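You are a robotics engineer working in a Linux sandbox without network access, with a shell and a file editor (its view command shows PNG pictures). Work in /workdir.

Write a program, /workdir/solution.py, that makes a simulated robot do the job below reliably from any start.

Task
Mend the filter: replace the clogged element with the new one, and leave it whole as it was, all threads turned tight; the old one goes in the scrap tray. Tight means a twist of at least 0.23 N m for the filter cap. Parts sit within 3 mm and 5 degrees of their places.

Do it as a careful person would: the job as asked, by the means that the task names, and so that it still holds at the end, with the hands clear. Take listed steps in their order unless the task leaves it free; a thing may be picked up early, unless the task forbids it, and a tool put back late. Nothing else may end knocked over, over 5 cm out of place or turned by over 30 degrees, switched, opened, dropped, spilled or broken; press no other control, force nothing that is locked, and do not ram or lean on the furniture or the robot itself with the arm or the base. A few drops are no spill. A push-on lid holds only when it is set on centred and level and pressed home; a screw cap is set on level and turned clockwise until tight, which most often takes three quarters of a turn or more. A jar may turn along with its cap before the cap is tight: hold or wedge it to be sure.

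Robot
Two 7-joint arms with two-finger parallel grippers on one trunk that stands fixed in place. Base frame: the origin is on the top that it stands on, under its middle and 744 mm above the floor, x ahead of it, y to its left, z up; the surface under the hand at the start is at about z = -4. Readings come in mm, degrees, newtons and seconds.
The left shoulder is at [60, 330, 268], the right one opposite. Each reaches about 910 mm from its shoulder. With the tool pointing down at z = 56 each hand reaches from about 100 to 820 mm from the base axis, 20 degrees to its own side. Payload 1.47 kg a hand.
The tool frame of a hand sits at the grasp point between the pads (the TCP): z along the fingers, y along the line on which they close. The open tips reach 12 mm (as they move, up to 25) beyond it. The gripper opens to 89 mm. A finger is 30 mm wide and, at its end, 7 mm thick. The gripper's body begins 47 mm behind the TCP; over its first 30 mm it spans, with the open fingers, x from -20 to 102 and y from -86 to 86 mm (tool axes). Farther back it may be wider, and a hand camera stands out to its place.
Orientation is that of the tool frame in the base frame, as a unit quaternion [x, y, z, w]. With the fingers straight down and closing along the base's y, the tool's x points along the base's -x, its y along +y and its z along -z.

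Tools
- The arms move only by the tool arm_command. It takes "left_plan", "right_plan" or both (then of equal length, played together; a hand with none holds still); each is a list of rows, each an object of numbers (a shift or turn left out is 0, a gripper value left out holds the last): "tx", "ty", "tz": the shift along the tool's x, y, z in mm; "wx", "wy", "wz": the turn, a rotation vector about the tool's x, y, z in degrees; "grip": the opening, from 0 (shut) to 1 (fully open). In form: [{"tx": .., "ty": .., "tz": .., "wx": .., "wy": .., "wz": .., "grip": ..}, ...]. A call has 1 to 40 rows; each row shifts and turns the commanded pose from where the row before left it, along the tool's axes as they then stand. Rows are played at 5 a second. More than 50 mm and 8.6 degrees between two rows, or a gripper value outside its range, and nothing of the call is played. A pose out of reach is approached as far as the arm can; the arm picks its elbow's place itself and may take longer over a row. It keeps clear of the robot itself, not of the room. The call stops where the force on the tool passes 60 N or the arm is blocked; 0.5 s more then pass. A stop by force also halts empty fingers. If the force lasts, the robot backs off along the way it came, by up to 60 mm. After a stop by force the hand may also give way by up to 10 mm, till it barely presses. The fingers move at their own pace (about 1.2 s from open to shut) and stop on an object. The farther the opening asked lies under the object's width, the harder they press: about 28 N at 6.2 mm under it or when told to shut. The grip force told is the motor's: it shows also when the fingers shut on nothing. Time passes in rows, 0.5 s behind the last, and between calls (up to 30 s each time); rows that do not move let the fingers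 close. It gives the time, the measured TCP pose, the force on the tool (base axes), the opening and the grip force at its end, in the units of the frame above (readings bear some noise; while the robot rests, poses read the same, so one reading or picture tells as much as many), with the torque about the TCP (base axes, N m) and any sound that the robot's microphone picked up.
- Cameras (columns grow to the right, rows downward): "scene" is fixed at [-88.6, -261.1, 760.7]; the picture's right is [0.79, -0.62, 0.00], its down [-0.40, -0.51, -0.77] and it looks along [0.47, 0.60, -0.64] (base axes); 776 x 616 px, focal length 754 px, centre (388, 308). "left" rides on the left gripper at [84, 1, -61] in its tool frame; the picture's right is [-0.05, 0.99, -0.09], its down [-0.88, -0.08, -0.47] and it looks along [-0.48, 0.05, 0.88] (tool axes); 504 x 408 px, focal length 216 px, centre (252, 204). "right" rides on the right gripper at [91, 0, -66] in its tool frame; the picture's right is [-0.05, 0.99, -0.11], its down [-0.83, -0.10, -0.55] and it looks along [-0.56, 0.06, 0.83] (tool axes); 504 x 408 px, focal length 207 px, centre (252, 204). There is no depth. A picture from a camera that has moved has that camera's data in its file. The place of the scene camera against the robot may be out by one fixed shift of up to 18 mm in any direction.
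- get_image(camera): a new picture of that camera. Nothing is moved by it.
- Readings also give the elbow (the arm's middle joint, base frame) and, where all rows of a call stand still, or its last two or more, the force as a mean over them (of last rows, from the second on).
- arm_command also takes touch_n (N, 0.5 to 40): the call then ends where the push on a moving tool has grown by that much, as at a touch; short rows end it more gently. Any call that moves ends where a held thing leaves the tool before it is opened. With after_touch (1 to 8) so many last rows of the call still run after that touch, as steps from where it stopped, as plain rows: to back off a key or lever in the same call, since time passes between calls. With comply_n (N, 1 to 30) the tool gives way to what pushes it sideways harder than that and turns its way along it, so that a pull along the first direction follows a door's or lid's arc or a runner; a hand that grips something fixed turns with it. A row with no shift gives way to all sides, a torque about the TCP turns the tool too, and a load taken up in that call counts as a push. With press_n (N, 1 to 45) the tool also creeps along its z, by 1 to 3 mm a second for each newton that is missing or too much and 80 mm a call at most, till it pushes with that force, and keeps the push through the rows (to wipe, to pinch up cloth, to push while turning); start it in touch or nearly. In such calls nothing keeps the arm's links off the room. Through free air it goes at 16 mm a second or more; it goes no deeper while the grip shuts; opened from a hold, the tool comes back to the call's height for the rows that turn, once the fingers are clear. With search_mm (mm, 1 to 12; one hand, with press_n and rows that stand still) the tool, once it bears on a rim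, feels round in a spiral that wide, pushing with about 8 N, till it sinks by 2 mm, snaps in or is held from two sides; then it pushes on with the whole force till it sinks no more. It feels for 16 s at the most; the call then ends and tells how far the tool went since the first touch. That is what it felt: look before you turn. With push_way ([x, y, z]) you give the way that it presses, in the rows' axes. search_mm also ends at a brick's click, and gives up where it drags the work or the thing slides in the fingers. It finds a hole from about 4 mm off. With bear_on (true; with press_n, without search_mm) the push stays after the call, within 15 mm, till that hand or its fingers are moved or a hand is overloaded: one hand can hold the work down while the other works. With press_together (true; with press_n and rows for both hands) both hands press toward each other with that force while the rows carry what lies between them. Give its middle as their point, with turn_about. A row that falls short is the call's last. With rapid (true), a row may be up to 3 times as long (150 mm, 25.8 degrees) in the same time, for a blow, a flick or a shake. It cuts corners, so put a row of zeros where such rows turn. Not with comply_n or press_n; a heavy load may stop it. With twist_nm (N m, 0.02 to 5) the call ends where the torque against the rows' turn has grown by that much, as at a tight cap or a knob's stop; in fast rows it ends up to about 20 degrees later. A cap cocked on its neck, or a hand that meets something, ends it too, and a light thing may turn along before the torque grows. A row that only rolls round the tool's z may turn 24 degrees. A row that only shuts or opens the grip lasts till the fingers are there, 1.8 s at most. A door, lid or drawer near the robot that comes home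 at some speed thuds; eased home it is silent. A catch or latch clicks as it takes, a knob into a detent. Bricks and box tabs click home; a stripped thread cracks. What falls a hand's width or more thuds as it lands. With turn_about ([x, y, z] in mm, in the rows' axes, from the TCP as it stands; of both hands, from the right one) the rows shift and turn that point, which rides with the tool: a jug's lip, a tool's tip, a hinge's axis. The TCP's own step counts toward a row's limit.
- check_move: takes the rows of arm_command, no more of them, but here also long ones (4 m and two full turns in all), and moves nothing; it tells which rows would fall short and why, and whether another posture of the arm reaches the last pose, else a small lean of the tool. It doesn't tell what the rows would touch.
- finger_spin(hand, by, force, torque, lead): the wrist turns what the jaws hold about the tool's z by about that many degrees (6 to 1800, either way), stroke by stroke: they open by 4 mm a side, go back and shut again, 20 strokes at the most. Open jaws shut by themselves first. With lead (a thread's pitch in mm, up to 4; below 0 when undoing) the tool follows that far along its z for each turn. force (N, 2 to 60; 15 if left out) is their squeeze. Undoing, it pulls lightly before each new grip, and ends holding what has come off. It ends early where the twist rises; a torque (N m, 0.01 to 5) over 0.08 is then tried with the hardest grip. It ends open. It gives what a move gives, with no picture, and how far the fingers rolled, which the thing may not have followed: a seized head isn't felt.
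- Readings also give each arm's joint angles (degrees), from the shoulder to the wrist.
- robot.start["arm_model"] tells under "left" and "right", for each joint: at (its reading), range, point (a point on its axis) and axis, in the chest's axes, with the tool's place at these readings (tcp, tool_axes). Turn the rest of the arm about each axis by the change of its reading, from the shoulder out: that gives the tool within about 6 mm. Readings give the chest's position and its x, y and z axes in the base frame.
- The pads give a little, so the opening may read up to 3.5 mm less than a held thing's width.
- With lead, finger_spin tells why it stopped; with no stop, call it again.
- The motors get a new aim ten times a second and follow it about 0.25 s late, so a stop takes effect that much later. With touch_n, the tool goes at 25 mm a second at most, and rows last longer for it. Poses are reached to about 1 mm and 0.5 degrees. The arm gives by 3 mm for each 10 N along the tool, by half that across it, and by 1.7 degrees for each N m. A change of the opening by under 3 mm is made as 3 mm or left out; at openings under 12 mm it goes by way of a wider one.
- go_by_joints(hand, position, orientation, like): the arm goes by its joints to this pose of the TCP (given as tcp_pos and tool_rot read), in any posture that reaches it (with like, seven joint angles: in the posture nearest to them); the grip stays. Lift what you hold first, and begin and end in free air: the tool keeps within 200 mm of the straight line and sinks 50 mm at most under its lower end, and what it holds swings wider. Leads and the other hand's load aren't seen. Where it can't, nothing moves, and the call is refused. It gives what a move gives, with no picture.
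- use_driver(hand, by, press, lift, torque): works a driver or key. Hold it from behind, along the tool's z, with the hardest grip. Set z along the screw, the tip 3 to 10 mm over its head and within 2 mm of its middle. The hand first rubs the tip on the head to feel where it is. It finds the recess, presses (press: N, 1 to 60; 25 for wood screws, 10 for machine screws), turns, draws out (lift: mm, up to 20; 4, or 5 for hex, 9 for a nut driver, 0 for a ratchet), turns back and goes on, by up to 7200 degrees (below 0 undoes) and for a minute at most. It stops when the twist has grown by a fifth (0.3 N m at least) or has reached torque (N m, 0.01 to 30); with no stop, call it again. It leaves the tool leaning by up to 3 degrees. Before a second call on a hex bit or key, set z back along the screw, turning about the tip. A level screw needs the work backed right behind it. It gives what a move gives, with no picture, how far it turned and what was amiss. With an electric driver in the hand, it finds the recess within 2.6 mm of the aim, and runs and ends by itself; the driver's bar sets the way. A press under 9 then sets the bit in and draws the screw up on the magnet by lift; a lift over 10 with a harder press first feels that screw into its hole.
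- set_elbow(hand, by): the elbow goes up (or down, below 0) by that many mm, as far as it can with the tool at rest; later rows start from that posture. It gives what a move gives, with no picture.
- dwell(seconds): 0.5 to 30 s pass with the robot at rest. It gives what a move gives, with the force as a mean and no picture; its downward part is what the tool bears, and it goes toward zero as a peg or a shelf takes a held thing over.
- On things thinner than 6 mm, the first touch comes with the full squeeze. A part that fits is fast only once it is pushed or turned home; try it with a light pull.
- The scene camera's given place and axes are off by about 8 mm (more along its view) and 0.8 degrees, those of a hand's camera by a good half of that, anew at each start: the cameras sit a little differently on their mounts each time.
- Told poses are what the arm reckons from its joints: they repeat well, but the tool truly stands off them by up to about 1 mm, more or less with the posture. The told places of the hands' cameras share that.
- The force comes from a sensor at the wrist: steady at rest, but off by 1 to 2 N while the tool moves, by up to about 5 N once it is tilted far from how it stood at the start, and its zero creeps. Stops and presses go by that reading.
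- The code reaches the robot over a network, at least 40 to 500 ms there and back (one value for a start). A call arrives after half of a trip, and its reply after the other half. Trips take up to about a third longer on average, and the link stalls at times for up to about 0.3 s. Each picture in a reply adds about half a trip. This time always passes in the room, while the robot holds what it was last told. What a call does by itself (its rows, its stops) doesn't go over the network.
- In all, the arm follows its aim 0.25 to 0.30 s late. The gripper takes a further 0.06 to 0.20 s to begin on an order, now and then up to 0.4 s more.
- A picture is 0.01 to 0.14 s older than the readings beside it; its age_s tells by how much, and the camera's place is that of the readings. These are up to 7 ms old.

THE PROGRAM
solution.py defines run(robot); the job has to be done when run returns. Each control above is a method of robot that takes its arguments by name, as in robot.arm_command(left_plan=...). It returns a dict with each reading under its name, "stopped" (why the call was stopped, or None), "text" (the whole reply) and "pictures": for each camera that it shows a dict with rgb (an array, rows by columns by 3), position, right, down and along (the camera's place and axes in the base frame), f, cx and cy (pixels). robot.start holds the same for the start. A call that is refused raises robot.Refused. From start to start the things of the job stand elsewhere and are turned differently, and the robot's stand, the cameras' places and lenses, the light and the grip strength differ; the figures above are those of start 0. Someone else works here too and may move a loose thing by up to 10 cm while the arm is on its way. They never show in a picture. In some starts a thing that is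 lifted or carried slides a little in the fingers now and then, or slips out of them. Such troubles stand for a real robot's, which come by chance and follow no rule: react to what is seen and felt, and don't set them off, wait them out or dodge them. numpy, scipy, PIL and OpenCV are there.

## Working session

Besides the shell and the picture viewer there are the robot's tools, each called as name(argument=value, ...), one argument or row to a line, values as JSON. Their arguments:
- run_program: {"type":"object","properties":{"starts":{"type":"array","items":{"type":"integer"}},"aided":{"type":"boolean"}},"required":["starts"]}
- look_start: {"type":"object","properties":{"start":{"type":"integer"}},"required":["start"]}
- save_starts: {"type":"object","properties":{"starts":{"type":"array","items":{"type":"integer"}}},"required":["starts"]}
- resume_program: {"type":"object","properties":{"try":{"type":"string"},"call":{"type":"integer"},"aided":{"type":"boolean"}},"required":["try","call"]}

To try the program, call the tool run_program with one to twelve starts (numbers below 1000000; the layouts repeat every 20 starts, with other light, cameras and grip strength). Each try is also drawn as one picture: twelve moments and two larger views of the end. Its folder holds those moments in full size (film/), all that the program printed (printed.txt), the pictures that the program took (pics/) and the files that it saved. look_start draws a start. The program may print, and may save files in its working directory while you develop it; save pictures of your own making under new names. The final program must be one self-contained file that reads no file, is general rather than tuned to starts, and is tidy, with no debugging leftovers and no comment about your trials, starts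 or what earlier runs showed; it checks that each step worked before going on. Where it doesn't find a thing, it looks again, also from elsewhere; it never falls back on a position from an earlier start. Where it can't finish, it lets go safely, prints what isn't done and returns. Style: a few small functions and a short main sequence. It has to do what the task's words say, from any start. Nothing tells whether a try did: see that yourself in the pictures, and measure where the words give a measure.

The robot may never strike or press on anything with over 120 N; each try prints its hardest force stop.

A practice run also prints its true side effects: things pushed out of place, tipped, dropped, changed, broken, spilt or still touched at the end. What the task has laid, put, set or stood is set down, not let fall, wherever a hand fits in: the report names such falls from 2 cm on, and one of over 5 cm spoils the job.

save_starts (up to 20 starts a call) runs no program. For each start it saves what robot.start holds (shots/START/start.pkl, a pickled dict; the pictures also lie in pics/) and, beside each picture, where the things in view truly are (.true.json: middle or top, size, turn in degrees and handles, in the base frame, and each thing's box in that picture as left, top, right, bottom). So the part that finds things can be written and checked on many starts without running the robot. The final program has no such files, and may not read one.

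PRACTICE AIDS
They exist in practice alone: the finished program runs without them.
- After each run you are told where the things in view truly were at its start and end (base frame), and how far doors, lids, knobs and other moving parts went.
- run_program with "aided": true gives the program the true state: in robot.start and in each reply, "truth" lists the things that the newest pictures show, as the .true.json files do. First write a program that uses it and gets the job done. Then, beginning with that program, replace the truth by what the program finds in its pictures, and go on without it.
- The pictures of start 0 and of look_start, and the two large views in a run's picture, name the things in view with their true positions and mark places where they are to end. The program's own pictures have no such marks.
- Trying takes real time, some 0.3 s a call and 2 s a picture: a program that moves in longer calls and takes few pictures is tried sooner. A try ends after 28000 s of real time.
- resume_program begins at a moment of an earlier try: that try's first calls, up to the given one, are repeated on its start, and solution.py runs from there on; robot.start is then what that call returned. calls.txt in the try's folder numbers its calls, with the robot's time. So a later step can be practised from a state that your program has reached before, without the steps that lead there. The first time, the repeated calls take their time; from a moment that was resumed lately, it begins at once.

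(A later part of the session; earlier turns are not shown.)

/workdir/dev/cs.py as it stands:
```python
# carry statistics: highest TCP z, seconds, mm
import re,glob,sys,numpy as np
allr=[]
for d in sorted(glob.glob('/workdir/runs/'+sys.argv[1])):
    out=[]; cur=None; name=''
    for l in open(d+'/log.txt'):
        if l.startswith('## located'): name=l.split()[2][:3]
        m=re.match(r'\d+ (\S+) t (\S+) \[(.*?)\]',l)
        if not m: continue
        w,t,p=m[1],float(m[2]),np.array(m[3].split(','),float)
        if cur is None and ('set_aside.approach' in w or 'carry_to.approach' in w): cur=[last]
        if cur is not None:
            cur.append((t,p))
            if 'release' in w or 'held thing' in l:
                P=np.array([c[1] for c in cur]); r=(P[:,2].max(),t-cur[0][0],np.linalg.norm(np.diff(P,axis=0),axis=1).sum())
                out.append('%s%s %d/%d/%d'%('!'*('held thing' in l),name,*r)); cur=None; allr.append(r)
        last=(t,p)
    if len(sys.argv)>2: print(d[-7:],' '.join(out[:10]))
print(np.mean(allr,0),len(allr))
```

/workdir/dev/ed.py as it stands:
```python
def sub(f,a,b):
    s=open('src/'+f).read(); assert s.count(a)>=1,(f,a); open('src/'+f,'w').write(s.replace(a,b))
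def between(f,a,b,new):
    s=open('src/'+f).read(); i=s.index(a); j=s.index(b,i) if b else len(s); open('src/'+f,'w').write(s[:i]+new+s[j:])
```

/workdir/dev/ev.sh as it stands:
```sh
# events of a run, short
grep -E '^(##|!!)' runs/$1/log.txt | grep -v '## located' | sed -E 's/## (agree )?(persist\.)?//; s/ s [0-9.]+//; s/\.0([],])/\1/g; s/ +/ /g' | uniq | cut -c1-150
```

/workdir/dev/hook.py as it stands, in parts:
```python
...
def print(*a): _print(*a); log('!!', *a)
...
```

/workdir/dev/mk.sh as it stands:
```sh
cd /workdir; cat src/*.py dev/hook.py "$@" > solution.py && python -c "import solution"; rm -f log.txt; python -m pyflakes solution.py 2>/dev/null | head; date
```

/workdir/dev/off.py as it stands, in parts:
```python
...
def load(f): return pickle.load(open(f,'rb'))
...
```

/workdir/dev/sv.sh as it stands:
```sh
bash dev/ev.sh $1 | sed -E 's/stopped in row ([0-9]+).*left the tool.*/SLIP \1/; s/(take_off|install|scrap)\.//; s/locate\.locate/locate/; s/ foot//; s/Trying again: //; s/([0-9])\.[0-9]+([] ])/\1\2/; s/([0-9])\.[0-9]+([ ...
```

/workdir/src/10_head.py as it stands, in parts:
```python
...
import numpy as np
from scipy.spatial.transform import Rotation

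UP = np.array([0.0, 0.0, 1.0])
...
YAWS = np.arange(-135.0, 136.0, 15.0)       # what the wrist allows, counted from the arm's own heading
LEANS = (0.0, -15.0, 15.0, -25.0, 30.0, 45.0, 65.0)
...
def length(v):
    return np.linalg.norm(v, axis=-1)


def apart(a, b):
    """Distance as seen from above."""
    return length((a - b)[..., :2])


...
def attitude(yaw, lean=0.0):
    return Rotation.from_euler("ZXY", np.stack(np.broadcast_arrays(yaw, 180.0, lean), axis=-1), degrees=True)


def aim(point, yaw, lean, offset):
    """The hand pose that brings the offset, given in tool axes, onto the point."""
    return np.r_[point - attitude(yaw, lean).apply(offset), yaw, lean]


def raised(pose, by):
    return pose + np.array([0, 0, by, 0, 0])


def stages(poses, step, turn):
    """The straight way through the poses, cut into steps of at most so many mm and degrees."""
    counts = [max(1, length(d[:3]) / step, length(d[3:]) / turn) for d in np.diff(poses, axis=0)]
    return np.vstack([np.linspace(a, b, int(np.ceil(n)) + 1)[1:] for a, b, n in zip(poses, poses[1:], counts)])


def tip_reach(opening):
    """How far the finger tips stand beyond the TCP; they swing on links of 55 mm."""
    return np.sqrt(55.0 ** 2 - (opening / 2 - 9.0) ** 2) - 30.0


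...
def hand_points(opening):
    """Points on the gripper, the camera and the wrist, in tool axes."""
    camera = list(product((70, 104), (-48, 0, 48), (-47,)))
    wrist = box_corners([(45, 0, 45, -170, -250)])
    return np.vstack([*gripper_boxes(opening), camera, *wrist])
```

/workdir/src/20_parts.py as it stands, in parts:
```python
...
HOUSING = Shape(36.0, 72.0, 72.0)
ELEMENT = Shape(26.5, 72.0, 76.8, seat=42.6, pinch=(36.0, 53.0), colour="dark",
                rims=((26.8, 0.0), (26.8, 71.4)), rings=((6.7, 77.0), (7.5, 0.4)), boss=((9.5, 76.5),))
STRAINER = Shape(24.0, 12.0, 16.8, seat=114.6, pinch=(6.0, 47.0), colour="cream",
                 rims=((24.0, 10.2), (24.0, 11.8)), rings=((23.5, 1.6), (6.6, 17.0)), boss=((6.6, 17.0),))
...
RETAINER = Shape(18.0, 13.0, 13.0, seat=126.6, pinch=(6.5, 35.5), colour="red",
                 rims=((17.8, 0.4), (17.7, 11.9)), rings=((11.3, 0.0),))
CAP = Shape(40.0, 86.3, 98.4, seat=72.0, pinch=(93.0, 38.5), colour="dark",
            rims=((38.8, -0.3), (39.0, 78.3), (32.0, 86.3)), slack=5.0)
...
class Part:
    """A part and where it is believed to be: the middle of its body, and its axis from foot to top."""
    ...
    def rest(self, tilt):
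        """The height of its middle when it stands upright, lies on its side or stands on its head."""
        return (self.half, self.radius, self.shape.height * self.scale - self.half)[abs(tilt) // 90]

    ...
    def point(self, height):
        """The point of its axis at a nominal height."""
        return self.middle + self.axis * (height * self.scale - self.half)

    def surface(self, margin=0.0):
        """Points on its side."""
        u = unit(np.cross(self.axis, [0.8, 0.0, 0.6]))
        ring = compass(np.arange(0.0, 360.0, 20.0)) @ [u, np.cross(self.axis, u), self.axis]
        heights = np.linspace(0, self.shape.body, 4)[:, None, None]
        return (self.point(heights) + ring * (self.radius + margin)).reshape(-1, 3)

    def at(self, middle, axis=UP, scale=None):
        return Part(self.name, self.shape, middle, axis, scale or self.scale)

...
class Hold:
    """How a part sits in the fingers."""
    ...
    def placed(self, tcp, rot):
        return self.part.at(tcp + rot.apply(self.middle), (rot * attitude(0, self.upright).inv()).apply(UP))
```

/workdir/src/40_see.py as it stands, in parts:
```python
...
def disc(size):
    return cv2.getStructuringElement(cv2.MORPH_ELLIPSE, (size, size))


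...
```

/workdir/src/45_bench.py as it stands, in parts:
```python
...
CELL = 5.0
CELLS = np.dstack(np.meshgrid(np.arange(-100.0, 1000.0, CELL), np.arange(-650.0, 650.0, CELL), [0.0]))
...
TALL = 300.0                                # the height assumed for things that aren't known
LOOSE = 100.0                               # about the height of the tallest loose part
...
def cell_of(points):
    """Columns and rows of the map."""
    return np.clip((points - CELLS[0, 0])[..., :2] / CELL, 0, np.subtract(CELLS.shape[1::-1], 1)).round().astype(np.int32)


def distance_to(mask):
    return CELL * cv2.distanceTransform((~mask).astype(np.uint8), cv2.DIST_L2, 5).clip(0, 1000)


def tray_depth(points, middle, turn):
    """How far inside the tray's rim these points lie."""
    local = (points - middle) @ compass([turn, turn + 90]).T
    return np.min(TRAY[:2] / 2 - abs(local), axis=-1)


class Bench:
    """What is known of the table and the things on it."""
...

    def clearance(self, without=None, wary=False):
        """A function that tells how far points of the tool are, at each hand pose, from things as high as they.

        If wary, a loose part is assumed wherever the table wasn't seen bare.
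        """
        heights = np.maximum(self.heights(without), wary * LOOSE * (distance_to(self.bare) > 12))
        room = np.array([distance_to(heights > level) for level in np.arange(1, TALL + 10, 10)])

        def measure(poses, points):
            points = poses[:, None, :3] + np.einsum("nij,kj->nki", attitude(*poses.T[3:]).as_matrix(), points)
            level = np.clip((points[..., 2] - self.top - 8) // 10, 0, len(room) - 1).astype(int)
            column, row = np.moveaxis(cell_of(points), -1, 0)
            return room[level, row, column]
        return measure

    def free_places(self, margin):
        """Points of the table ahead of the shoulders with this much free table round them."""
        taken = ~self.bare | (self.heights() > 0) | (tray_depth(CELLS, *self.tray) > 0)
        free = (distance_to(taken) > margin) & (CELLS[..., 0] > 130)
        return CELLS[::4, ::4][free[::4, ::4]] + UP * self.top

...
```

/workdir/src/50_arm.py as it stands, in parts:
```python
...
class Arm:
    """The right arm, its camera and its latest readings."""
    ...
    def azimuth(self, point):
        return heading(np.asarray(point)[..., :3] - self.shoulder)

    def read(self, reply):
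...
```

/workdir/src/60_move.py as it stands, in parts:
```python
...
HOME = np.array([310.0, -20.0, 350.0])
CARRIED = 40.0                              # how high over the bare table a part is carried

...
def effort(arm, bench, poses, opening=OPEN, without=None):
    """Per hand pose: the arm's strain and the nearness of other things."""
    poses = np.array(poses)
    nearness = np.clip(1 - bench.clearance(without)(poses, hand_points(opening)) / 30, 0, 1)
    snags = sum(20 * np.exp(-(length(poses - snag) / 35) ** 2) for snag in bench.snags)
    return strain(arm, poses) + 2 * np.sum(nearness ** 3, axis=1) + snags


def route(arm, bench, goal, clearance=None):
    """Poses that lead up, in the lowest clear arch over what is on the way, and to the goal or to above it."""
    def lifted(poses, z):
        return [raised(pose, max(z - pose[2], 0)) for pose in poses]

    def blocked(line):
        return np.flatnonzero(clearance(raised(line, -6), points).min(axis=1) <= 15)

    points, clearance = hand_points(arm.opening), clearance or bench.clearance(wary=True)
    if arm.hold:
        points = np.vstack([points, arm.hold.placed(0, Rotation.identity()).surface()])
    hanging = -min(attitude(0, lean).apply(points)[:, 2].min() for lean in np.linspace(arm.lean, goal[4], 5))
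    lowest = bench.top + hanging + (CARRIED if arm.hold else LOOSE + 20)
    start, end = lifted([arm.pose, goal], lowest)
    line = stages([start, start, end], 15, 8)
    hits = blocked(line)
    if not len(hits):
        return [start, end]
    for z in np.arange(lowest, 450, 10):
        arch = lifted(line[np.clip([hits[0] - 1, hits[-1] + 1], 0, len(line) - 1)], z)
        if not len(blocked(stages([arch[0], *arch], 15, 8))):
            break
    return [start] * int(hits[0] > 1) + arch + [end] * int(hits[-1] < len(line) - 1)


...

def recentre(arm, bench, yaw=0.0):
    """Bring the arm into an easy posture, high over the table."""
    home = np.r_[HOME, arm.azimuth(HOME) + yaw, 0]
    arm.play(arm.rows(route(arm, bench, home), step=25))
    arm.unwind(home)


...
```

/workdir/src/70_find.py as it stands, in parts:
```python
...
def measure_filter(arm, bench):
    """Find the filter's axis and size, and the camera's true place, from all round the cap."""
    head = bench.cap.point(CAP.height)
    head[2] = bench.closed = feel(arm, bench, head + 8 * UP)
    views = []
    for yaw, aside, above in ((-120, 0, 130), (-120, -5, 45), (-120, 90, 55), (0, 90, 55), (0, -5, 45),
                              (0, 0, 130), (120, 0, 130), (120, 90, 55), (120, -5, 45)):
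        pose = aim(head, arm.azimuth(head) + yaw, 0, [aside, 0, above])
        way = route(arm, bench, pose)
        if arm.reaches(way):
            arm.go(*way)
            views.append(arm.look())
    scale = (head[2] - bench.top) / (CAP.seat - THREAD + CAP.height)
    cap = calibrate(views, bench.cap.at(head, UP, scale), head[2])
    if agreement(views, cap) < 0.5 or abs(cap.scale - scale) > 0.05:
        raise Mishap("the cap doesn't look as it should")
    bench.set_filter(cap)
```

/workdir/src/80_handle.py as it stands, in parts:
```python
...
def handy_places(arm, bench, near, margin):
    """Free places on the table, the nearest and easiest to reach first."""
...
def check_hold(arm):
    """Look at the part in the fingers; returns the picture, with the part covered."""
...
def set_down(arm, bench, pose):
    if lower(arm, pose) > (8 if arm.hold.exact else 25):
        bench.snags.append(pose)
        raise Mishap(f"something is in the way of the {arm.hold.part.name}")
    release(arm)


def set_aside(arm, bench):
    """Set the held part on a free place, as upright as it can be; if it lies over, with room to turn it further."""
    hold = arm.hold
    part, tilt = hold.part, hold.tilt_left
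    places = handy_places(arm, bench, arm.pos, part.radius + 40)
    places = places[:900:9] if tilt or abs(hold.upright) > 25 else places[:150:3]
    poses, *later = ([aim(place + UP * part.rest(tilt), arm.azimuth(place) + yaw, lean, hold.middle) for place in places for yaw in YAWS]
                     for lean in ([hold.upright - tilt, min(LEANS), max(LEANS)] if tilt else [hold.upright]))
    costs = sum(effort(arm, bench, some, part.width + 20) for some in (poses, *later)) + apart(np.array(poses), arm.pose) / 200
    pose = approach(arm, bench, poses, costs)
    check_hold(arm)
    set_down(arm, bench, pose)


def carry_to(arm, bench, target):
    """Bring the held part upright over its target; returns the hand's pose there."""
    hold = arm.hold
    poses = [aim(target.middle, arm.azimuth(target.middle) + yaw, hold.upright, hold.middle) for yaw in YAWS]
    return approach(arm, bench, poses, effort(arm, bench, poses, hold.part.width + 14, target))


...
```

```bash
cd /workdir && cat dev/t25.py dev/t26.py dev/off.py; python - <<'E'
exec(open('dev/ed.py').read())
sub('10_head.py','from scipy.spatial.transform import Rotation','from scipy.ndimage import maximum_filter\nfrom scipy.spatial.transform import Rotation')
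sub('10_head.py','''def tip_reach(opening):''','''def swept(points, poses):
    """Where points, given in tool axes, are at each hand pose."""
    return poses[:, None, :3] + np.einsum("nij,kj->nki", attitude(*poses.T[3:]).as_matrix(), points)


def tip_reach(opening):''')
between('45_bench.py','    def clearance(self','    def free_places','''    def clearance(self, points, without=None):
        """How far points are from things that are as high as they."""
        heights = self.heights(without)
        room = np.array([distance_to(heights > level) for level in np.arange(1, TALL + 10, 10)])
        level = np.clip((points[..., 2] - self.top - 8) // 10, 0, len(room) - 1).astype(int)
        column, row = np.moveaxis(cell_of(points), -1, 0)
        return room[level, row, column]

    def roof(self):
        """Map of the heights at which it is safe to pass; a loose part is assumed wherever something unknown is."""
        heights = self.heights()
        known = self.bare | (heights > 0) & ~self.bulky | (tray_depth(CELLS, *self.tray) > -15)
        return cv2.dilate(np.maximum(heights, LOOSE * (distance_to(known) > 12)), disc(7)) + 18

''')
sub('60_move.py','CARRIED = 40.0','CARRIED = 45.0')
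sub('60_move.py','bench.clearance(without)(poses, hand_points(opening)) / 30','bench.clearance(swept(hand_points(opening), poses), without) / 30')
between('60_move.py','def route(','def recentre','''def route(arm, bench, goal, roof):
    """Poses that lead up, in the lowest clear arch over what is on the way, and to the goal or to above it."""
    points = hand_points(arm.opening)
    if arm.hold:
        points = np.vstack([points, arm.hold.placed(0, Rotation.identity()).surface()])
    line = stages([arm.pose, arm.pose, goal, goal], 10, 5)
    points = swept(points, line)
    column, row = np.moveaxis(cell_of(points), -1, 0)
    lift = bench.top + np.maximum(roof[row, column], CARRIED if arm.hold else LOOSE + 20) - points[..., 2]
    z = np.maximum(line[:, 2], maximum_filter(line[:, 2] + lift.max(axis=1), 3))
    line[:, 2] = np.minimum(np.maximum.accumulate(z), np.maximum.accumulate(z[::-1])[::-1])
    corners = cv2.approxPolyDP(np.c_[10 * np.arange(len(line)), line[:, 2]].astype(np.float32), 2, False)
    return line[corners[:, 0, 0].astype(int) // 10]


def plans(arm, bench, poses, costs, gap):
    """Ways to a few cheap poses that differ from each other; low ways come first, the more so with a load."""
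    poses, penalty, roof, found = np.array(poses), 0.0, bench.roof(), {}
    for _ in poses[:16]:
        best = np.argmin(np.add(costs, penalty))
        found[best] = route(arm, bench, raised(poses[best], gap), roof)
        penalty += 60 / (1 + length((poses - poses[best]) * [1, 1, 1, 3, 3]))
    order = sorted(found, key=lambda i: costs[i] + (found[i][:, 2].max() + found[i][-1, 2]) / (40 if arm.hold else 160))
    return [[*found[i], poses[i]] for i in order]


''')
sub('60_move.py','route(arm, bench, home)','route(arm, bench, home, bench.roof())')
sub('70_find.py','route(arm, bench, pose)','route(arm, bench, pose, bench.roof())')
E
grep -n "route(\|clearance" src/*.py
```

```text
import sys,time; B=sys.argv; sys.argv=['x']
exec(open('/workdir/dev/t24.py').read())
for d in sorted(glob.glob('/workdir/runs/'+B[1])):
    arm,b,views=bench_of(d); t=time.time(); f,turn,s,s2=b.find_leaflet(views); t=time.time()-t
    o=load(sorted(glob.glob(d+'/0[01]*survey.pkl'))[3])['truth']['leaflet']; w=compass(o['yaw']+90); e=f-(o['centre']-w*o['size'][1]/2)
    print(d[-7:],'depth %.0f side %.0f turn %.0f  score %.2f %.2f  %.1fs'%(e@w,e@compass(o['yaw']),wrap(turn-o['yaw']-90),s,s2,t),end=' | ' if int(d[-1])%2==0 else '\n')
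import sys,time; B=sys.argv; sys.argv=['x']
exec(open('/workdir/dev/t24.py').read())
from scipy.optimize import minimize
for d in sorted(glob.glob('/workdir/runs/021_*')):
    arm,b,views=bench_of(d); P=[pattern(v) for v in views]
    o=load(sorted(glob.glob(d+'/0[01]*survey.pkl'))[3])['truth']['leaflet']; w=compass(o['yaw']+90); f=o['centre']-w*o['size'][1]/2; f[2]=b.top
    board=np.array(list(product(np.arange(10,240,6),np.arange(-180,181,6))))
    def sc(dd,sl):
        pts=f+dd*w+board@[w/sl+UP,compass(o['yaw'])]
        pr=[sample(i,v.project(pts)) for i,v in zip(P,views)]
        return sum(a*b for a,b in combinations(pr,2)).mean()
    print(d[-3:],np.round(max((sc(dd,sl),dd,sl) for dd in range(-40,30,3) for sl in np.arange(1.1,2.6,.05)),2))
import pickle,glob,sys,types
src=''.join(open(f).read() for f in sorted(glob.glob('/workdir/src/*.py')))
exec(src)
def load(f): return pickle.load(open(f,'rb'))
def old_camera(d):
    ps=[load(f) for f in sorted(glob.glob(d+'/*.pkl'))]
    ps=[p for p in ps if p['side']=='right']
    c=types.SimpleNamespace()
    c.place=np.median([Rotation.from_quat(p['rot']).inv().apply(p['position']-p['tcp']) for p in ps],0)
    c.axes=np.median([Rotation.from_quat(p['rot']).inv().apply([p['right'],p['down'],p['along']]) for p in ps],0)
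    c.table=np.median(ps[0]['rgb'][:180].reshape(-1,3),0).astype(np.float32); c.error=np.zeros(6)
    return c
def overlay(view, parts, box=(140,70,360,310), sc=3, extra=None, label=''):
    im=np.clip((view.rgb/1.6)**.7*255,0,255).astype(np.uint8)
    im=cv2.resize(im[box[1]:box[3],box[0]:box[2]],None,fx=sc,fy=sc,interpolation=cv2.INTER_CUBIC)
    m=cv2.resize(view.clear[box[1]:box[3],box[0]:box[2]],None,fx=sc,fy=sc,interpolation=cv2.INTER_NEAREST).astype(np.uint8)
    cv2.drawContours(im,cv2.findContours(m,cv2.RETR_LIST,cv2.CHAIN_APPROX_NONE)[0],-1,(0,120,255),1)
    for part in parts:
        P,_,k=edges(part,view.eye)
        for uv,kk in zip((view.project(P)-box[:2]+.5)*sc-.5,k):
            if kk>=0: cv2.circle(im,tuple(uv.round().astype(int).tolist()),1,(0,255,0) if kk else (255,255,0),-1)
    if extra is not None:
        for uv in (view.project(extra)-box[:2]+.5)*sc-.5: cv2.circle(im,tuple(uv.round().astype(int).tolist()),1,(255,0,255),-1)
    cv2.putText(im,label,(3,14),0,.5,(255,255,0),1)
    return im
def sheet(ims,cols,out='/workdir/pics/t.png'):
    while len(ims)%cols: ims=ims+[ims[0]*0]
    cv2.imwrite(out,np.vstack([np.hstack(ims[i:i+cols]) for i in range(0,len(ims),cols)])[:,:,::-1])
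np.set_printoptions(precision=2,suppress=True,linewidth=200)
class FakeRobot:
    def __init__(s,d): s.start=load(d+'/start.pk')
def camera_of(d): return Arm(FakeRobot(d)).camera
src/45_bench.py:130:    def clearance(self, points, without=None):
src/60_move.py:31:    nearness = np.clip(1 - bench.clearance(swept(hand_points(opening), poses), without) / 30, 0, 1)
src/60_move.py:36:def route(arm, bench, goal, roof):
src/60_move.py:56:        found[best] = route(arm, bench, raised(poses[best], gap), roof)
src/60_move.py:65:    arm.play(arm.rows(route(arm, bench, home, bench.roof()), step=25))
src/70_find.py:95:        way = route(arm, bench, pose, bench.roof())
```

```bash
cd /workdir && cat > dev/t27.py <<'E'
import sys,time,re,os; B=sys.argv
exec(open('/workdir/dev/off.py').read())
SH={'housing':HOUSING,'cap':CAP,'retainer':RETAINER,'strainer':STRAINER,'clogged element':ELEMENT,'new element':ELEMENT}
def state(f):
    a,h,bv=load(f); arm=Arm.__new__(Arm); vars(arm).update(a); b=Bench()
    for k,v in bv.items(): setattr(b,k,Part(**dict(v,shape=SH[v['name']])) if isinstance(v,dict) else v)
    part=[p for p in vars(b).values() if isinstance(p,Part) and p.name==h[0]][0]
    arm.hold=Hold(part,h[1],h[2],True); return arm,b,part
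def approach(arm,bench,poses,costs,gap=25.): return np.array(plans(arm,bench,poses,costs,gap)[0])
if __name__=='__main__':
  for d in sorted(glob.glob('/workdir/runs/'+B[1])):
    for f in sorted(glob.glob(d+'/st[0-9]*.pk')):
        arm,b,part=state(f)
        if part is not b.old: continue
        t=time.time(); way=carry_to(arm,b,part.at(b.tray[0]+UP*part.half)); t=time.time()-t
        L=stages(way,2,2); feet=np.array([arm.hold.placed(p[:3],attitude(*p[3:])).point(0) for p in L]); dep=tray_depth(feet,*b.tray); h=feet[:,2]-b.top
        print(d[-3:],'dist %d'%apart(b.tray[0],b.housing.middle),'yaw %d'%(way[-1,3]-way[0,3]),'h at depth -30,0,30:',[int(h[dep>x].max()) for x in (-30,0,30)],'corners',[(int(apart(p,way[0])),int(p[2]-way[-1,2]+4)) for p in way],'%.1fs'%t)
E
python dev/t27.py '027_*'
```

```text
106 dist 225 yaw -9 h at depth -30,0,30: [73, 45, 45] corners [(0, 91), (88, 91), (97, 73), (127, 73), (137, 45), (225, 45), (225, 4)] 0.1s
107 dist 235 yaw -3 h at depth -30,0,30: [73, 45, 45] corners [(0, 93), (78, 93), (88, 73), (127, 73), (137, 45), (235, 45), (235, 4)] 0.1s
109 dist 178 yaw -39 h at depth -30,0,30: [90, 73, 58] corners [(0, 90), (79, 90), (89, 73), (119, 73), (129, 45), (178, 45), (178, 4)] 0.0s
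115 dist 188 yaw -20 h at depth -30,0,30: [84, 73, 45] corners [(0, 84), (79, 84), (88, 73), (118, 73), (128, 45), (187, 45), (187, 4)] 0.0s
116 dist 194 yaw -10 h at depth -30,0,30: [73, 45, 45] corners [(0, 85), (77, 85), (87, 73), (116, 73), (126, 45), (194, 45), (194, 4)] 0.0s
134 dist 233 yaw -52 h at depth -30,0,30: [92, 50, 45] corners [(0, 93), (87, 93), (97, 73), (126, 73), (135, 45), (232, 45), (232, 4)] 0.0s
135 dist 192 yaw -20 h at depth -30,0,30: [84, 73, 45] corners [(0, 84), (77, 84), (86, 73), (115, 73), (125, 45), (192, 45), (192, 4)] 0.0s
135 dist 192 yaw 80 h at depth -30,0,30: [71, 71, 71] corners [(0, 33), (6, 47), (12, 55), (19, 54), (25, 45), (25, 4)] 0.0s
135 dist 192 yaw -179 h at depth -30,0,30: [71, 58, 45] corners [(0, 111), (141, 45), (175, 45), (175, 4)] 0.0s
135 dist 192 yaw -12 h at depth -30,0,30: [45, 45, 44] corners [(0, 45), (170, 44), (170, 4)] 0.0s
136 dist 194 yaw -10 h at depth -30,0,30: [73, 45, 45] corners [(0, 84), (77, 84), (87, 73), (116, 73), (126, 45), (194, 45), (194, 4)] 0.0s
137 dist 206 yaw -14 h at depth -30,0,30: [90, 73, 45] corners [(0, 90), (88, 90), (98, 73), (127, 73), (137, 45), (206, 45), (206, 4)] 0.0s
138 dist 207 yaw 6 h at depth -30,0,30: [83, 73, 45] corners [(0, 83), (78, 83), (88, 73), (118, 73), (128, 45), (206, 45), (206, 4)] 0.0s
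139 dist 217 yaw -8 h at depth -30,0,30: [90, 72, 45] corners [(0, 90), (88, 90), (98, 73), (118, 73), (128, 45), (217, 45), (217, 4)] 0.0s
151 dist 269 yaw 45 h at depth -30,0,30: [45, 45, 45] corners [(0, 88), (89, 88), (99, 73), (119, 72), (129, 45), (269, 45), (269, 4)] 0.0s
```

```bash
cd /workdir && awk 'length>120 {print FILENAME":"FNR": "$0}' src/*.py
```

```text
src/40_see.py:73:     facing = [(h1 - h0) * (radial @ out - r0) > (r1 - r0) * (level - h0) for (r0, h0), (r1, h1) in zip(profile, profile[1:])]
src/40_see.py:113:     offsets = steps[2:-2][best[1]] + 0.25 * np.clip((after - before)[best] / ((2 * here - before - after)[best] + 1e-6), -1, 1)
src/40_see.py:229:     plain = (abs(grey + 0.05 - np.median(grey[:240])) < 0.3) & (tint < 0.1) & (cv2.morphologyEx(grey, cv2.MORPH_GRADIENT, disc(5)) < 0.12)
src/45_bench.py:15:     return np.clip((points - CELLS[0, 0])[..., :2] / CELL, 0, np.subtract(CELLS.shape[1::-1], 1)).round().astype(np.int32)
src/45_bench.py:167:         poses = np.vstack([np.c_[feet + UP * part.at(None, axis).drop, np.tile(axis, (len(feet), 1))] for feet, axis in groups])
src/70_find.py:32:     """A part that seems to stand on the table or on its seat does so exactly; a cap that seems to hover is on its head."""
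src/70_find.py:43:         return [guess.at(guess.middle, axis) for axis in (guess.axis, -guess.axis) if part.shape is not CAP or axis[2] > -0.9]
src/80_handle.py:114:     poses, *later = ([aim(place + UP * part.rest(tilt), arm.azimuth(place) + yaw, lean, hold.middle) for place in places for yaw in YAWS]
src/80_handle.py:116:     costs = sum(effort(arm, bench, some, part.width + 20) for some in (poses, *later)) + apart(np.array(poses), arm.pose) / 200
```

```bash
cd /workdir && python - <<'E'
exec(open('dev/ed.py').read())
sub('40_see.py','''(r1 - r0) * (level - h0) for (r0, h0)''','''(r1 - r0) * (level - h0)
              for (r0, h0)''')
sub('40_see.py','''    offsets = steps[2:-2][best[1]] + 0.25 * np.clip((after - before)[best] / ((2 * here - before - after)[best] + 1e-6), -1, 1)
''','''    between = (after - before)[best] / ((2 * here - before - after)[best] + 1e-6)
    offsets = steps[2:-2][best[1]] + 0.25 * np.clip(between, -1, 1)
''')
sub('40_see.py','''    plain = (abs(grey + 0.05 - np.median(grey[:240])) < 0.3) & (tint < 0.1) & (cv2.morphologyEx(grey, cv2.MORPH_GRADIENT, disc(5)) < 0.12)
''','''    even = cv2.morphologyEx(grey, cv2.MORPH_GRADIENT, disc(5)) < 0.12
    plain = even & (tint < 0.1) & (abs(grey + 0.05 - np.median(grey[:240])) < 0.3)
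''')
sub('45_bench.py','''    return np.clip((points - CELLS[0, 0])[..., :2] / CELL, 0, np.subtract(CELLS.shape[1::-1], 1)).round().astype(np.int32)
''','''    last = np.subtract(CELLS.shape[1::-1], 1)
    return np.clip((points - CELLS[0, 0])[..., :2] / CELL, 0, last).round().astype(np.int32)
''')
sub('45_bench.py','''np.tile(axis, (len(feet), 1))] for feet, axis in groups])''','''np.tile(axis, (len(feet), 1))]
                           for feet, axis in groups])''')
sub('70_find.py','''    """A part that seems to stand on the table or on its seat does so exactly; a cap that seems to hover is on its head."""''','''    """A part that seems to stand on the table or its seat does so exactly; a hovering cap stands on its head."""''')
sub('70_find.py','''        return [guess.at(guess.middle, axis) for axis in (guess.axis, -guess.axis) if part.shape is not CAP or axis[2] > -0.9]
''','''        return [guess.at(guess.middle, axis) for axis in (guess.axis, -guess.axis)
                if part.shape is not CAP or axis[2] > -0.9]
''')
between('80_handle.py','def set_aside(','def carry_to','''def set_aside(arm, bench):
    """Set the held part on a free place, as upright as it can be; if it lies over, with room to turn it further."""
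    def poses(lean):
        return np.array([aim(place + UP * part.rest(tilt), arm.azimuth(place) + yaw, lean, hold.middle)
                         for place in places for yaw in YAWS])

    hold = arm.hold
    part, tilt = hold.part, hold.tilt_left
    places = handy_places(arm, bench, arm.pos, part.radius + 40)
    places = places[:900:9] if tilt or abs(hold.upright) > 25 else places[:150:3]
    now, later = poses(hold.upright - tilt), [poses(min(LEANS)), poses(max(LEANS))] if tilt else []
    costs = sum(effort(arm, bench, some, part.width + 20) for some in (now, *later)) + apart(now, arm.pose) / 200
    pose = approach(arm, bench, now, costs)
    check_hold(arm)
    set_down(arm, bench, pose)


''')
E
timeout 550 python dev/smoke.py 1 2>&1 | tail; bash dev/mk.sh
```

```text
Trying again: the retainer slid in the fingers
Trying again: the strainer didn't go home
Trying again: the cap isn't between the fingers
Trying again: the cap slipped out
Trying again: the cap slid in the fingers
Trying again: the cap slipped out
The filter is mended.
684 calls
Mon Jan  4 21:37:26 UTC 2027
```

run_program(
  starts=[200,201,206,211,209,116,120,124,135,139,101,108],
  aided=true,
)

```text
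start 200: the program ran to its end; ended at 1157 s after 661 calls; force stops 0; side effects: none; picture: runs/031_start200/film.png
truly, at the start (base frame, mm): new element middle [270.0, 303.0, 32.0], turned -62.0 degrees; filter cap middle [291.0, 160.0, 103.0], turned 177.0 degrees; diesel scrap top [379.0, 22.0, 0.0], turned -79.0 degrees; scrap tray middle [379.0, 22.0, 8.0], turned -79.0 degrees; leaflet middle [578.0, 255.0, 121.0], turned -94.0 degrees
truly, at the end (base frame, mm): new element middle [291.0, 160.0, 72.0], turned -159.0 degrees; filter cap middle [291.0, 160.0, 101.0], turned -68.0 degrees; clogged element middle [379.0, 25.0, 36.0], turned -100.0 degrees; diesel scrap top [379.0, 22.0, 0.0], turned -79.0 degrees; scrap tray middle [379.0, 22.0, 8.0], turned -79.0 degrees
Trying again: stopped in row 6 (right hand): the held thing left the tool; the commanded pose is now the measured one
Trying again: stopped in row 9 (right hand): the held thing left the tool; the commanded pose is now the measured one
Trying again: stopped in row 9 (right hand): the held thing left the tool; the commanded pose is now the measured one
Trying again: stopped in row 12 (right hand): the held thing left the tool; the commanded pose is now the measured one
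Trying again: stopped in row 9 (right hand): the held thing left the tool; the commanded pose is now the measured one
Trying again: the cap slipped out
Trying again: the cap slid in the fingers
Trying again: the cap slid in the fingers
Trying again: the cap slid in the fingers
The filter is mended.

start 201: the program ran to its end; ended at 836 s after 413 calls; force stops 0; side effects: none; picture: runs/031_start201/film.png
truly, at the start (base frame, mm): new element middle [220.0, 249.0, 37.0], turned -85.0 degrees; filter cap middle [245.0, 57.0, 109.0], turned -93.0 degrees; diesel scrap top [258.0, -142.0, 3.0], turned -64.0 degrees; leaflet middle [534.0, -79.0, 135.0], turned -99.0 degrees
truly, at the end (base frame, mm): new element middle [246.0, 57.0, 78.0], turned -39.0 degrees; filter cap middle [245.0, 57.0, 109.0], turned -61.0 degrees; clogged element middle [260.0, -145.0, 41.0], turned -114.0 degrees; diesel scrap top [258.0, -142.0, 3.0], turned -64.0 degrees; leaflet middle [534.0, -79.0, 135.0], turned -99.0 degrees; scrap tray middle [258.0, -142.0, 11.0], turned -64.0 degrees
The filter is mended.

start 206: the program ran to its end; ended at 691 s after 410 calls; force stops 0; side effects: none; picture: runs/031_start206/film.png
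truly, at the start (base frame, mm): new element middle [233.0, 207.0, 38.0], turned 95.0 degrees; filter cap middle [178.0, 78.0, 112.0], turned -75.0 degrees; diesel scrap top [151.0, -142.0, 2.0], turned -101.0 degrees; leaflet middle [439.0, 210.0, 134.0], turned -76.0 degrees; scrap tray middle [151.0, -142.0, 10.0], turned -101.0 degrees
truly, at the end (base frame, mm): new element middle [178.0, 79.0, 81.0], turned 96.0 degrees; filter cap middle [178.0, 78.0, 112.0], turned -49.0 degrees; clogged element middle [150.0, -144.0, 41.0], turned -56.0 degrees; diesel scrap top [151.0, -142.0, 2.0], turned -101.0 degrees; leaflet middle [439.0, 210.0, 134.0], turned -76.0 degrees; scrap tray middle [151.0, -142.0, 10.0], turned -101.0 degrees
The filter is mended.

start 211: the program ran to its end; ended at 754 s after 456 calls; force stops 0; side effects: none; picture: runs/031_start211/film.png
truly, at the start (base frame, mm): new element middle [418.0, -11.0, 33.0], turned 7.0 degrees; filter cap middle [535.0, 24.0, 107.0], turned 111.0 degrees; diesel scrap top [798.0, -21.0, -1.0], turned -35.0 degrees; leaflet middle [631.0, 284.0, 129.0], turned 5.0 degrees
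truly, at the end (base frame, mm): new element middle [535.0, 25.0, 75.0], turned 17.0 degrees; filter cap middle [535.0, 24.0, 106.0], turned 56.0 degrees; clogged element middle [804.0, -20.0, 37.0], turned 50.0 degrees; diesel scrap top [798.0, -21.0, -1.0], turned -35.0 degrees
Trying again: stopped in row 5 (right hand): the held thing left the tool; the commanded pose is now the measured one
The filter is mended.

start 209: the program ran to its end; ended at 712 s after 410 calls; force stops 0; side effects: none; picture: runs/031_start209/film.png
truly, at the start (base frame, mm): new element middle [291.0, 277.0, 32.0], turned -120.0 degrees; filter cap middle [258.0, 139.0, 106.0], turned -88.0 degrees; diesel scrap top [160.0, -12.0, -2.0], turned -104.0 degrees; leaflet middle [500.0, 159.0, 133.0], turned -92.0 degrees
truly, at the end (base frame, mm): new element middle [258.0, 140.0, 75.0], turned -122.0 degrees; filter cap middle [258.0, 139.0, 106.0], turned -135.0 degrees; clogged element middle [160.0, -9.0, 36.0], turned -128.0 degrees; diesel scrap top [160.0, -12.0, -2.0], turned -104.0 degrees; leaflet middle [500.0, 159.0, 133.0], turned -92.0 degrees; scrap tray middle [160.0, -12.0, 6.0], turned -104.0 degrees
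The filter is mended.

start 116: the program ran to its end; ended at 868 s after 416 calls; force stops 0; side effects: none; picture: runs/031_start116/film.png
truly, at the start (base frame, mm): new element middle [215.0, 207.0, 30.0], turned 122.0 degrees; filter cap middle [286.0, 90.0, 101.0], turned -99.0 degrees; diesel scrap top [247.0, -99.0, -2.0], turned -34.0 degrees; leaflet middle [517.0, 30.0, 123.0], turned -71.0 degrees; scrap tray middle [247.0, -99.0, 6.0], turned -34.0 degrees
truly, at the end (base frame, mm): filter cap middle [286.0, 90.0, 98.0], turned 167.0 degrees; clogged element middle [246.0, -100.0, 34.0], turned -86.0 degrees; diesel scrap top [247.0, -99.0, -2.0], turned -34.0 degrees; leaflet middle [517.0, 30.0, 123.0], turned -71.0 degrees; scrap tray middle [247.0, -99.0, 6.0], turned -34.0 degrees
Trying again: the retainer slid in the fingers
The filter is mended.

start 120: the program ran to its end; ended at 878 s after 502 calls; force stops 0; side effects: none; picture: runs/031_start120/film.png
truly, at the start (base frame, mm): new element middle [270.0, 303.0, 32.0], turned -62.0 degrees; filter cap middle [291.0, 160.0, 103.0], turned 177.0 degrees; diesel scrap top [379.0, 22.0, 0.0], turned -79.0 degrees; leaflet middle [578.0, 255.0, 121.0], turned -94.0 degrees; scrap tray middle [379.0, 22.0, 8.0], turned -79.0 degrees
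truly, at the end (base frame, mm): new element middle [291.0, 160.0, 72.0], turned -110.0 degrees; filter cap middle [291.0, 160.0, 101.0], turned -13.0 degrees; clogged element middle [380.0, 25.0, 36.0], turned -100.0 degrees; diesel scrap top [380.0, 22.0, 0.0], turned -79.0 degrees; scrap tray middle [380.0, 22.0, 8.0], turned -79.0 degrees
Trying again: stopped in row 9 (right hand): the held thing left the tool; the commanded pose is now the measured one
Trying again: the new element isn't between the fingers
The filter is mended.

start 124: the program ran to its end; ended at 742 s after 413 calls; force stops 0; side effects: none; picture: runs/031_start124/film.png
truly, at the start (base frame, mm): new element middle [117.0, 116.0, 28.0], turned 55.0 degrees; filter cap middle [274.0, 120.0, 96.0], turned -86.0 degrees; diesel scrap top [135.0, -2.0, -3.0], turned -95.0 degrees; leaflet middle [491.0, 187.0, 130.0], turned -90.0 degrees
truly, at the end (base frame, mm): filter cap middle [274.0, 120.0, 96.0], turned -59.0 degrees; clogged element middle [135.0, 0.0, 33.0], turned -133.0 degrees; diesel scrap top [135.0, -1.0, -3.0], turned -95.0 degrees; leaflet middle [491.0, 187.0, 130.0], turned -90.0 degrees; scrap tray middle [135.0, -1.0, 6.0], turned -95.0 degrees
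The filter is mended.

start 135: the program ran to its end; ended at 755 s after 427 calls; force stops 0; side effects: none; picture: runs/031_start135/film.png
truly, at the start (base frame, mm): new element middle [256.0, 356.0, 28.0], turned -51.0 degrees; filter cap middle [278.0, 147.0, 98.0], turned 122.0 degrees; diesel scrap top [375.0, -18.0, -4.0], turned -80.0 degrees; leaflet middle [580.0, 102.0, 116.0], turned -92.0 degrees; scrap tray middle [375.0, -18.0, 4.0], turned -80.0 degrees
truly, at the end (base frame, mm): new element middle [278.0, 147.0, 67.0], turned -120.0 degrees; filter cap middle [278.0, 147.0, 96.0], turned -19.0 degrees; clogged element middle [381.0, -20.0, 32.0], turned -98.0 degrees; diesel scrap top [375.0, -18.0, -4.0], turned -80.0 degrees; scrap tray middle [375.0, -18.0, 4.0], turned -80.0 degrees; leaflet middle [580.0, 102.0, 116.0], turned -92.0 degrees
Trying again: the cap slid in the fingers
The filter is mended.

start 139: the program ran to its end; ended at 852 s after 413 calls; force stops 0; side effects: none; picture: runs/031_start139/film.png
truly, at the start (base frame, mm): new element middle [326.0, 162.0, 36.0], turned -47.0 degrees; filter cap middle [320.0, 36.0, 111.0], turned -105.0 degrees; diesel scrap top [226.0, -161.0, 1.0], turned -81.0 degrees; scrap tray middle [226.0, -161.0, 10.0], turned -81.0 degrees; leaflet middle [638.0, 37.0, 124.0], turned -106.0 degrees
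truly, at the end (base frame, mm): new element middle [320.0, 35.0, 79.0], turned -69.0 degrees; filter cap middle [320.0, 36.0, 111.0], turned -91.0 degrees; clogged element middle [225.0, -160.0, 40.0], turned -114.0 degrees; diesel scrap top [226.0, -161.0, 1.0], turned -81.0 degrees; scrap tray middle [226.0, -161.0, 10.0], turned -81.0 degrees; leaflet middle [638.0, 37.0, 124.0], turned -106.0 degrees
The filter is mended.

start 101: the program ran to its end; ended at 881 s after 454 calls; force stops 0; side effects: none; picture: runs/031_start101/film.png
truly, at the start (base frame, mm): new element middle [220.0, 249.0, 37.0], turned -85.0 degrees; filter cap middle [245.0, 57.0, 109.0], turned -93.0 degrees; diesel scrap top [258.0, -142.0, 3.0], turned -64.0 degrees; leaflet middle [534.0, -79.0, 135.0], turned -99.0 degrees; scrap tray middle [258.0, -142.0, 11.0], turned -64.0 degrees
truly, at the end (base frame, mm): new element middle [245.0, 57.0, 78.0], turned -36.0 degrees; filter cap middle [245.0, 57.0, 109.0], turned -88.0 degrees; clogged element middle [260.0, -140.0, 41.0], turned -115.0 degrees; diesel scrap top [258.0, -142.0, 3.0], turned -64.0 degrees; leaflet middle [534.0, -79.0, 135.0], turned -99.0 degrees; scrap tray middle [258.0, -142.0, 11.0], turned -64.0 degrees
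Trying again: the clogged element slid in the fingers
The filter is mended.

start 108: the program ran to its end; ended at 791 s after 408 calls; force stops 0; side effects: none; picture: runs/031_start108/film.png
truly, at the start (base frame, mm): new element middle [348.0, 191.0, 38.0], turned 57.0 degrees; filter cap middle [297.0, 18.0, 114.0], turned 95.0 degrees; diesel scrap top [239.0, -214.0, 4.0], turned -145.0 degrees; leaflet middle [633.0, -14.0, 139.0], turned -104.0 degrees; scrap tray middle [239.0, -214.0, 13.0], turned -145.0 degrees
truly, at the end (base frame, mm): new element middle [297.0, 18.0, 81.0], turned 51.0 degrees; filter cap middle [297.0, 18.0, 112.0], turned 178.0 degrees; clogged element middle [236.0, -215.0, 43.0], turned -124.0 degrees; diesel scrap top [239.0, -214.0, 4.0], turned -145.0 degrees; scrap tray middle [239.0, -214.0, 13.0], turned -145.0 degrees; leaflet middle [633.0, -14.0, 139.0], turned -104.0 degrees
The filter is mended.
```

```bash
cd /workdir && bash dev/sv.sh runs/031_start200 | grep -v "^.*agree locate" | cut -c1-120 | head -120; python dev/cs.py '031_*'
```

```text
[184.85049505  18.84455446 341.07457748] 101grep: runs/runs/031_start200/log.txt: No such file or directory
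```

```bash
cd /workdir && bash dev/sv.sh 031_start200 | grep -v "^.*agree.*locate" | cut -c1-120 | tail -70; python dev/cs.py '027_*'
```

```text
feel -3.96
feel 149.64
take_stock.measure_filter cap [290 159 57] tilt 0.0 A 0.85 | ([291, 160], [57, 149], 0)
stock cap [290 159 57] tilt 0.0 top -3.9586398650021444 cam [ 5.29 -0.74 11.18 0.18 0.13 -0.3 ] | ([291, 160], [57, 149]
stock new [271 293 2] tilt 12.9 | ([270, 303], [-4, 68], 0)
locate cap [290 160 57] tilt 0.3 A 0.82 | ([291, 160], [57, 149], 0)
!! SLIP 6
locate cap [291 160 63] tilt 0.2 A 0.85 | ([291, 160], [63, 155], 0)
!! SLIP 9
locate cap [290 159 63] tilt 0.1 A 0.87 | ([291, 160], [63, 156], 0)
!! SLIP 9
locate cap [291 159 63] tilt 0.2 A 0.84 | ([291, 160], [63, 155], 0)
!! SLIP 12
locate cap [291 159 63] tilt 0.1 A 0.87 | ([291, 160], [63, 156], 0)
!! SLIP 9
locate cap [291 159 63] tilt 0.2 A 0.85 | ([291, 160], [63, 156], 0)
!! the cap slipped out
locate cap [136 90 32] tilt 89.6 A 0.83 | ([129, 44], [-17, 83], 90)
lower -0 [ 0 -0.57 -0]
locate cap [536 -69 33] tilt 89.7 A 0.75 | ([543, -115], [-17, 82], 90)
set_aside.check_hold cap [ 579 -222 42] tilt 8.1 A 0.90 | ([579, -232], [38, 132], 1)
set_aside.check_hold cap [ 580 -230 40] tilt 0.3 A 0.28 | ([579, -232], [38, 132], 1)
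!! the cap slid in the fingers
set_aside.check_hold cap [ 468 -196 74] tilt 89.3 A 0.92 | ([501, -233], [20, 130], 82)
set_aside.check_hold cap [ 472 -199 78] tilt 90.1 A 0.77 | ([501, -233], [20, 130], 82)
!! the cap slid in the fingers
lower -6 [-1 -0.64 -6]
locate cap [ 445 -153 32] tilt 89.4 A 0.71 | ([472, -191], [-10, 75], 90)
set_aside.check_hold cap [ 579 -273 41] tilt 2.1 A 0.85 | ([579, -272], [39, 134], 1)
set_aside.check_hold cap [ 580 -270 41] tilt 0.2 A 0.12 | ([579, -272], [39, 134], 1)
!! the cap slid in the fingers
set_aside.check_hold cap [ 598 -238 43] tilt 10.5 A 0.91 | ([598, -249], [38, 134], 3)
set_aside.check_hold cap [ 600 -249 40] tilt 0.1 A 0.79 | ([598, -249], [38, 134], 3)
lower 2 [ 0 -0.3 2]
locate cap [ 599 -251 -3] tilt 0.1 A 0.92 | ([599, -251], [-4, 89], 0)
locate retainer [290 159 115] tilt 0.3 A 0.96 | ([291, 160], [115, 127], 0)
lower 0 [0 0.77 0]
locate retainer [179 50 -3] tilt 0.7 A 0.94 | ([180, 50], [-4, 8], 0)
locate strainer [290 159 103] tilt 0.1 A 0.89 | ([290, 160], [103, 119], 0)
lower -0 [ 0 0.93 -0]
locate strainer [140 150 -3] tilt 0.2 A 0.88 | ([140, 150], [-4, 12], 0)
locate clogged [290 159 36] tilt 0.1 A 0.87 | ([290, 160], [35, 108], 0)
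lower 0 [0 1.08 0]
locate clogged [379 24 0] tilt 0.0 A 0.92 | ([379, 25], [0, 72], 0)
locate new [270 303 -3] tilt 0.0 A 0.89 | ([270, 303], [-4, 68], 0)
lower 0 [-0 0.08 0]
locate new [290 160 36] tilt 0.2 A 0.89 | ([291, 160], [35, 108], 0)
locate strainer [140 150 -3] tilt 0.6 A 0.90 | ([140, 150], [-4, 12], 0)
lower 0 [0 0.73 0]
locate strainer [291 160 103] tilt 0.2 A 0.91 | ([291, 160], [103, 119], 0)
locate retainer [180 50 -3] tilt 1.4 A 0.96 | ([180, 50], [-4, 8], 0)
lower 0 [-0 0.77 0]
locate retainer [291 160 114] tilt 0.2 A 0.97 | ([291, 161], [115, 127], 0)
locate cap [ 599 -251 -3] tilt 0.1 A 0.93 | ([599, -251], [-4, 89], 0)
lower -0 [-0 -0.13 -0]
locate cap [291 159 63] tilt 0.1 A 0.84 | ([291, 160], [63, 156], 0)
feel 147.84
!! The filter is mended.
[195.66597938  18.84226804 357.95157108] 97
```

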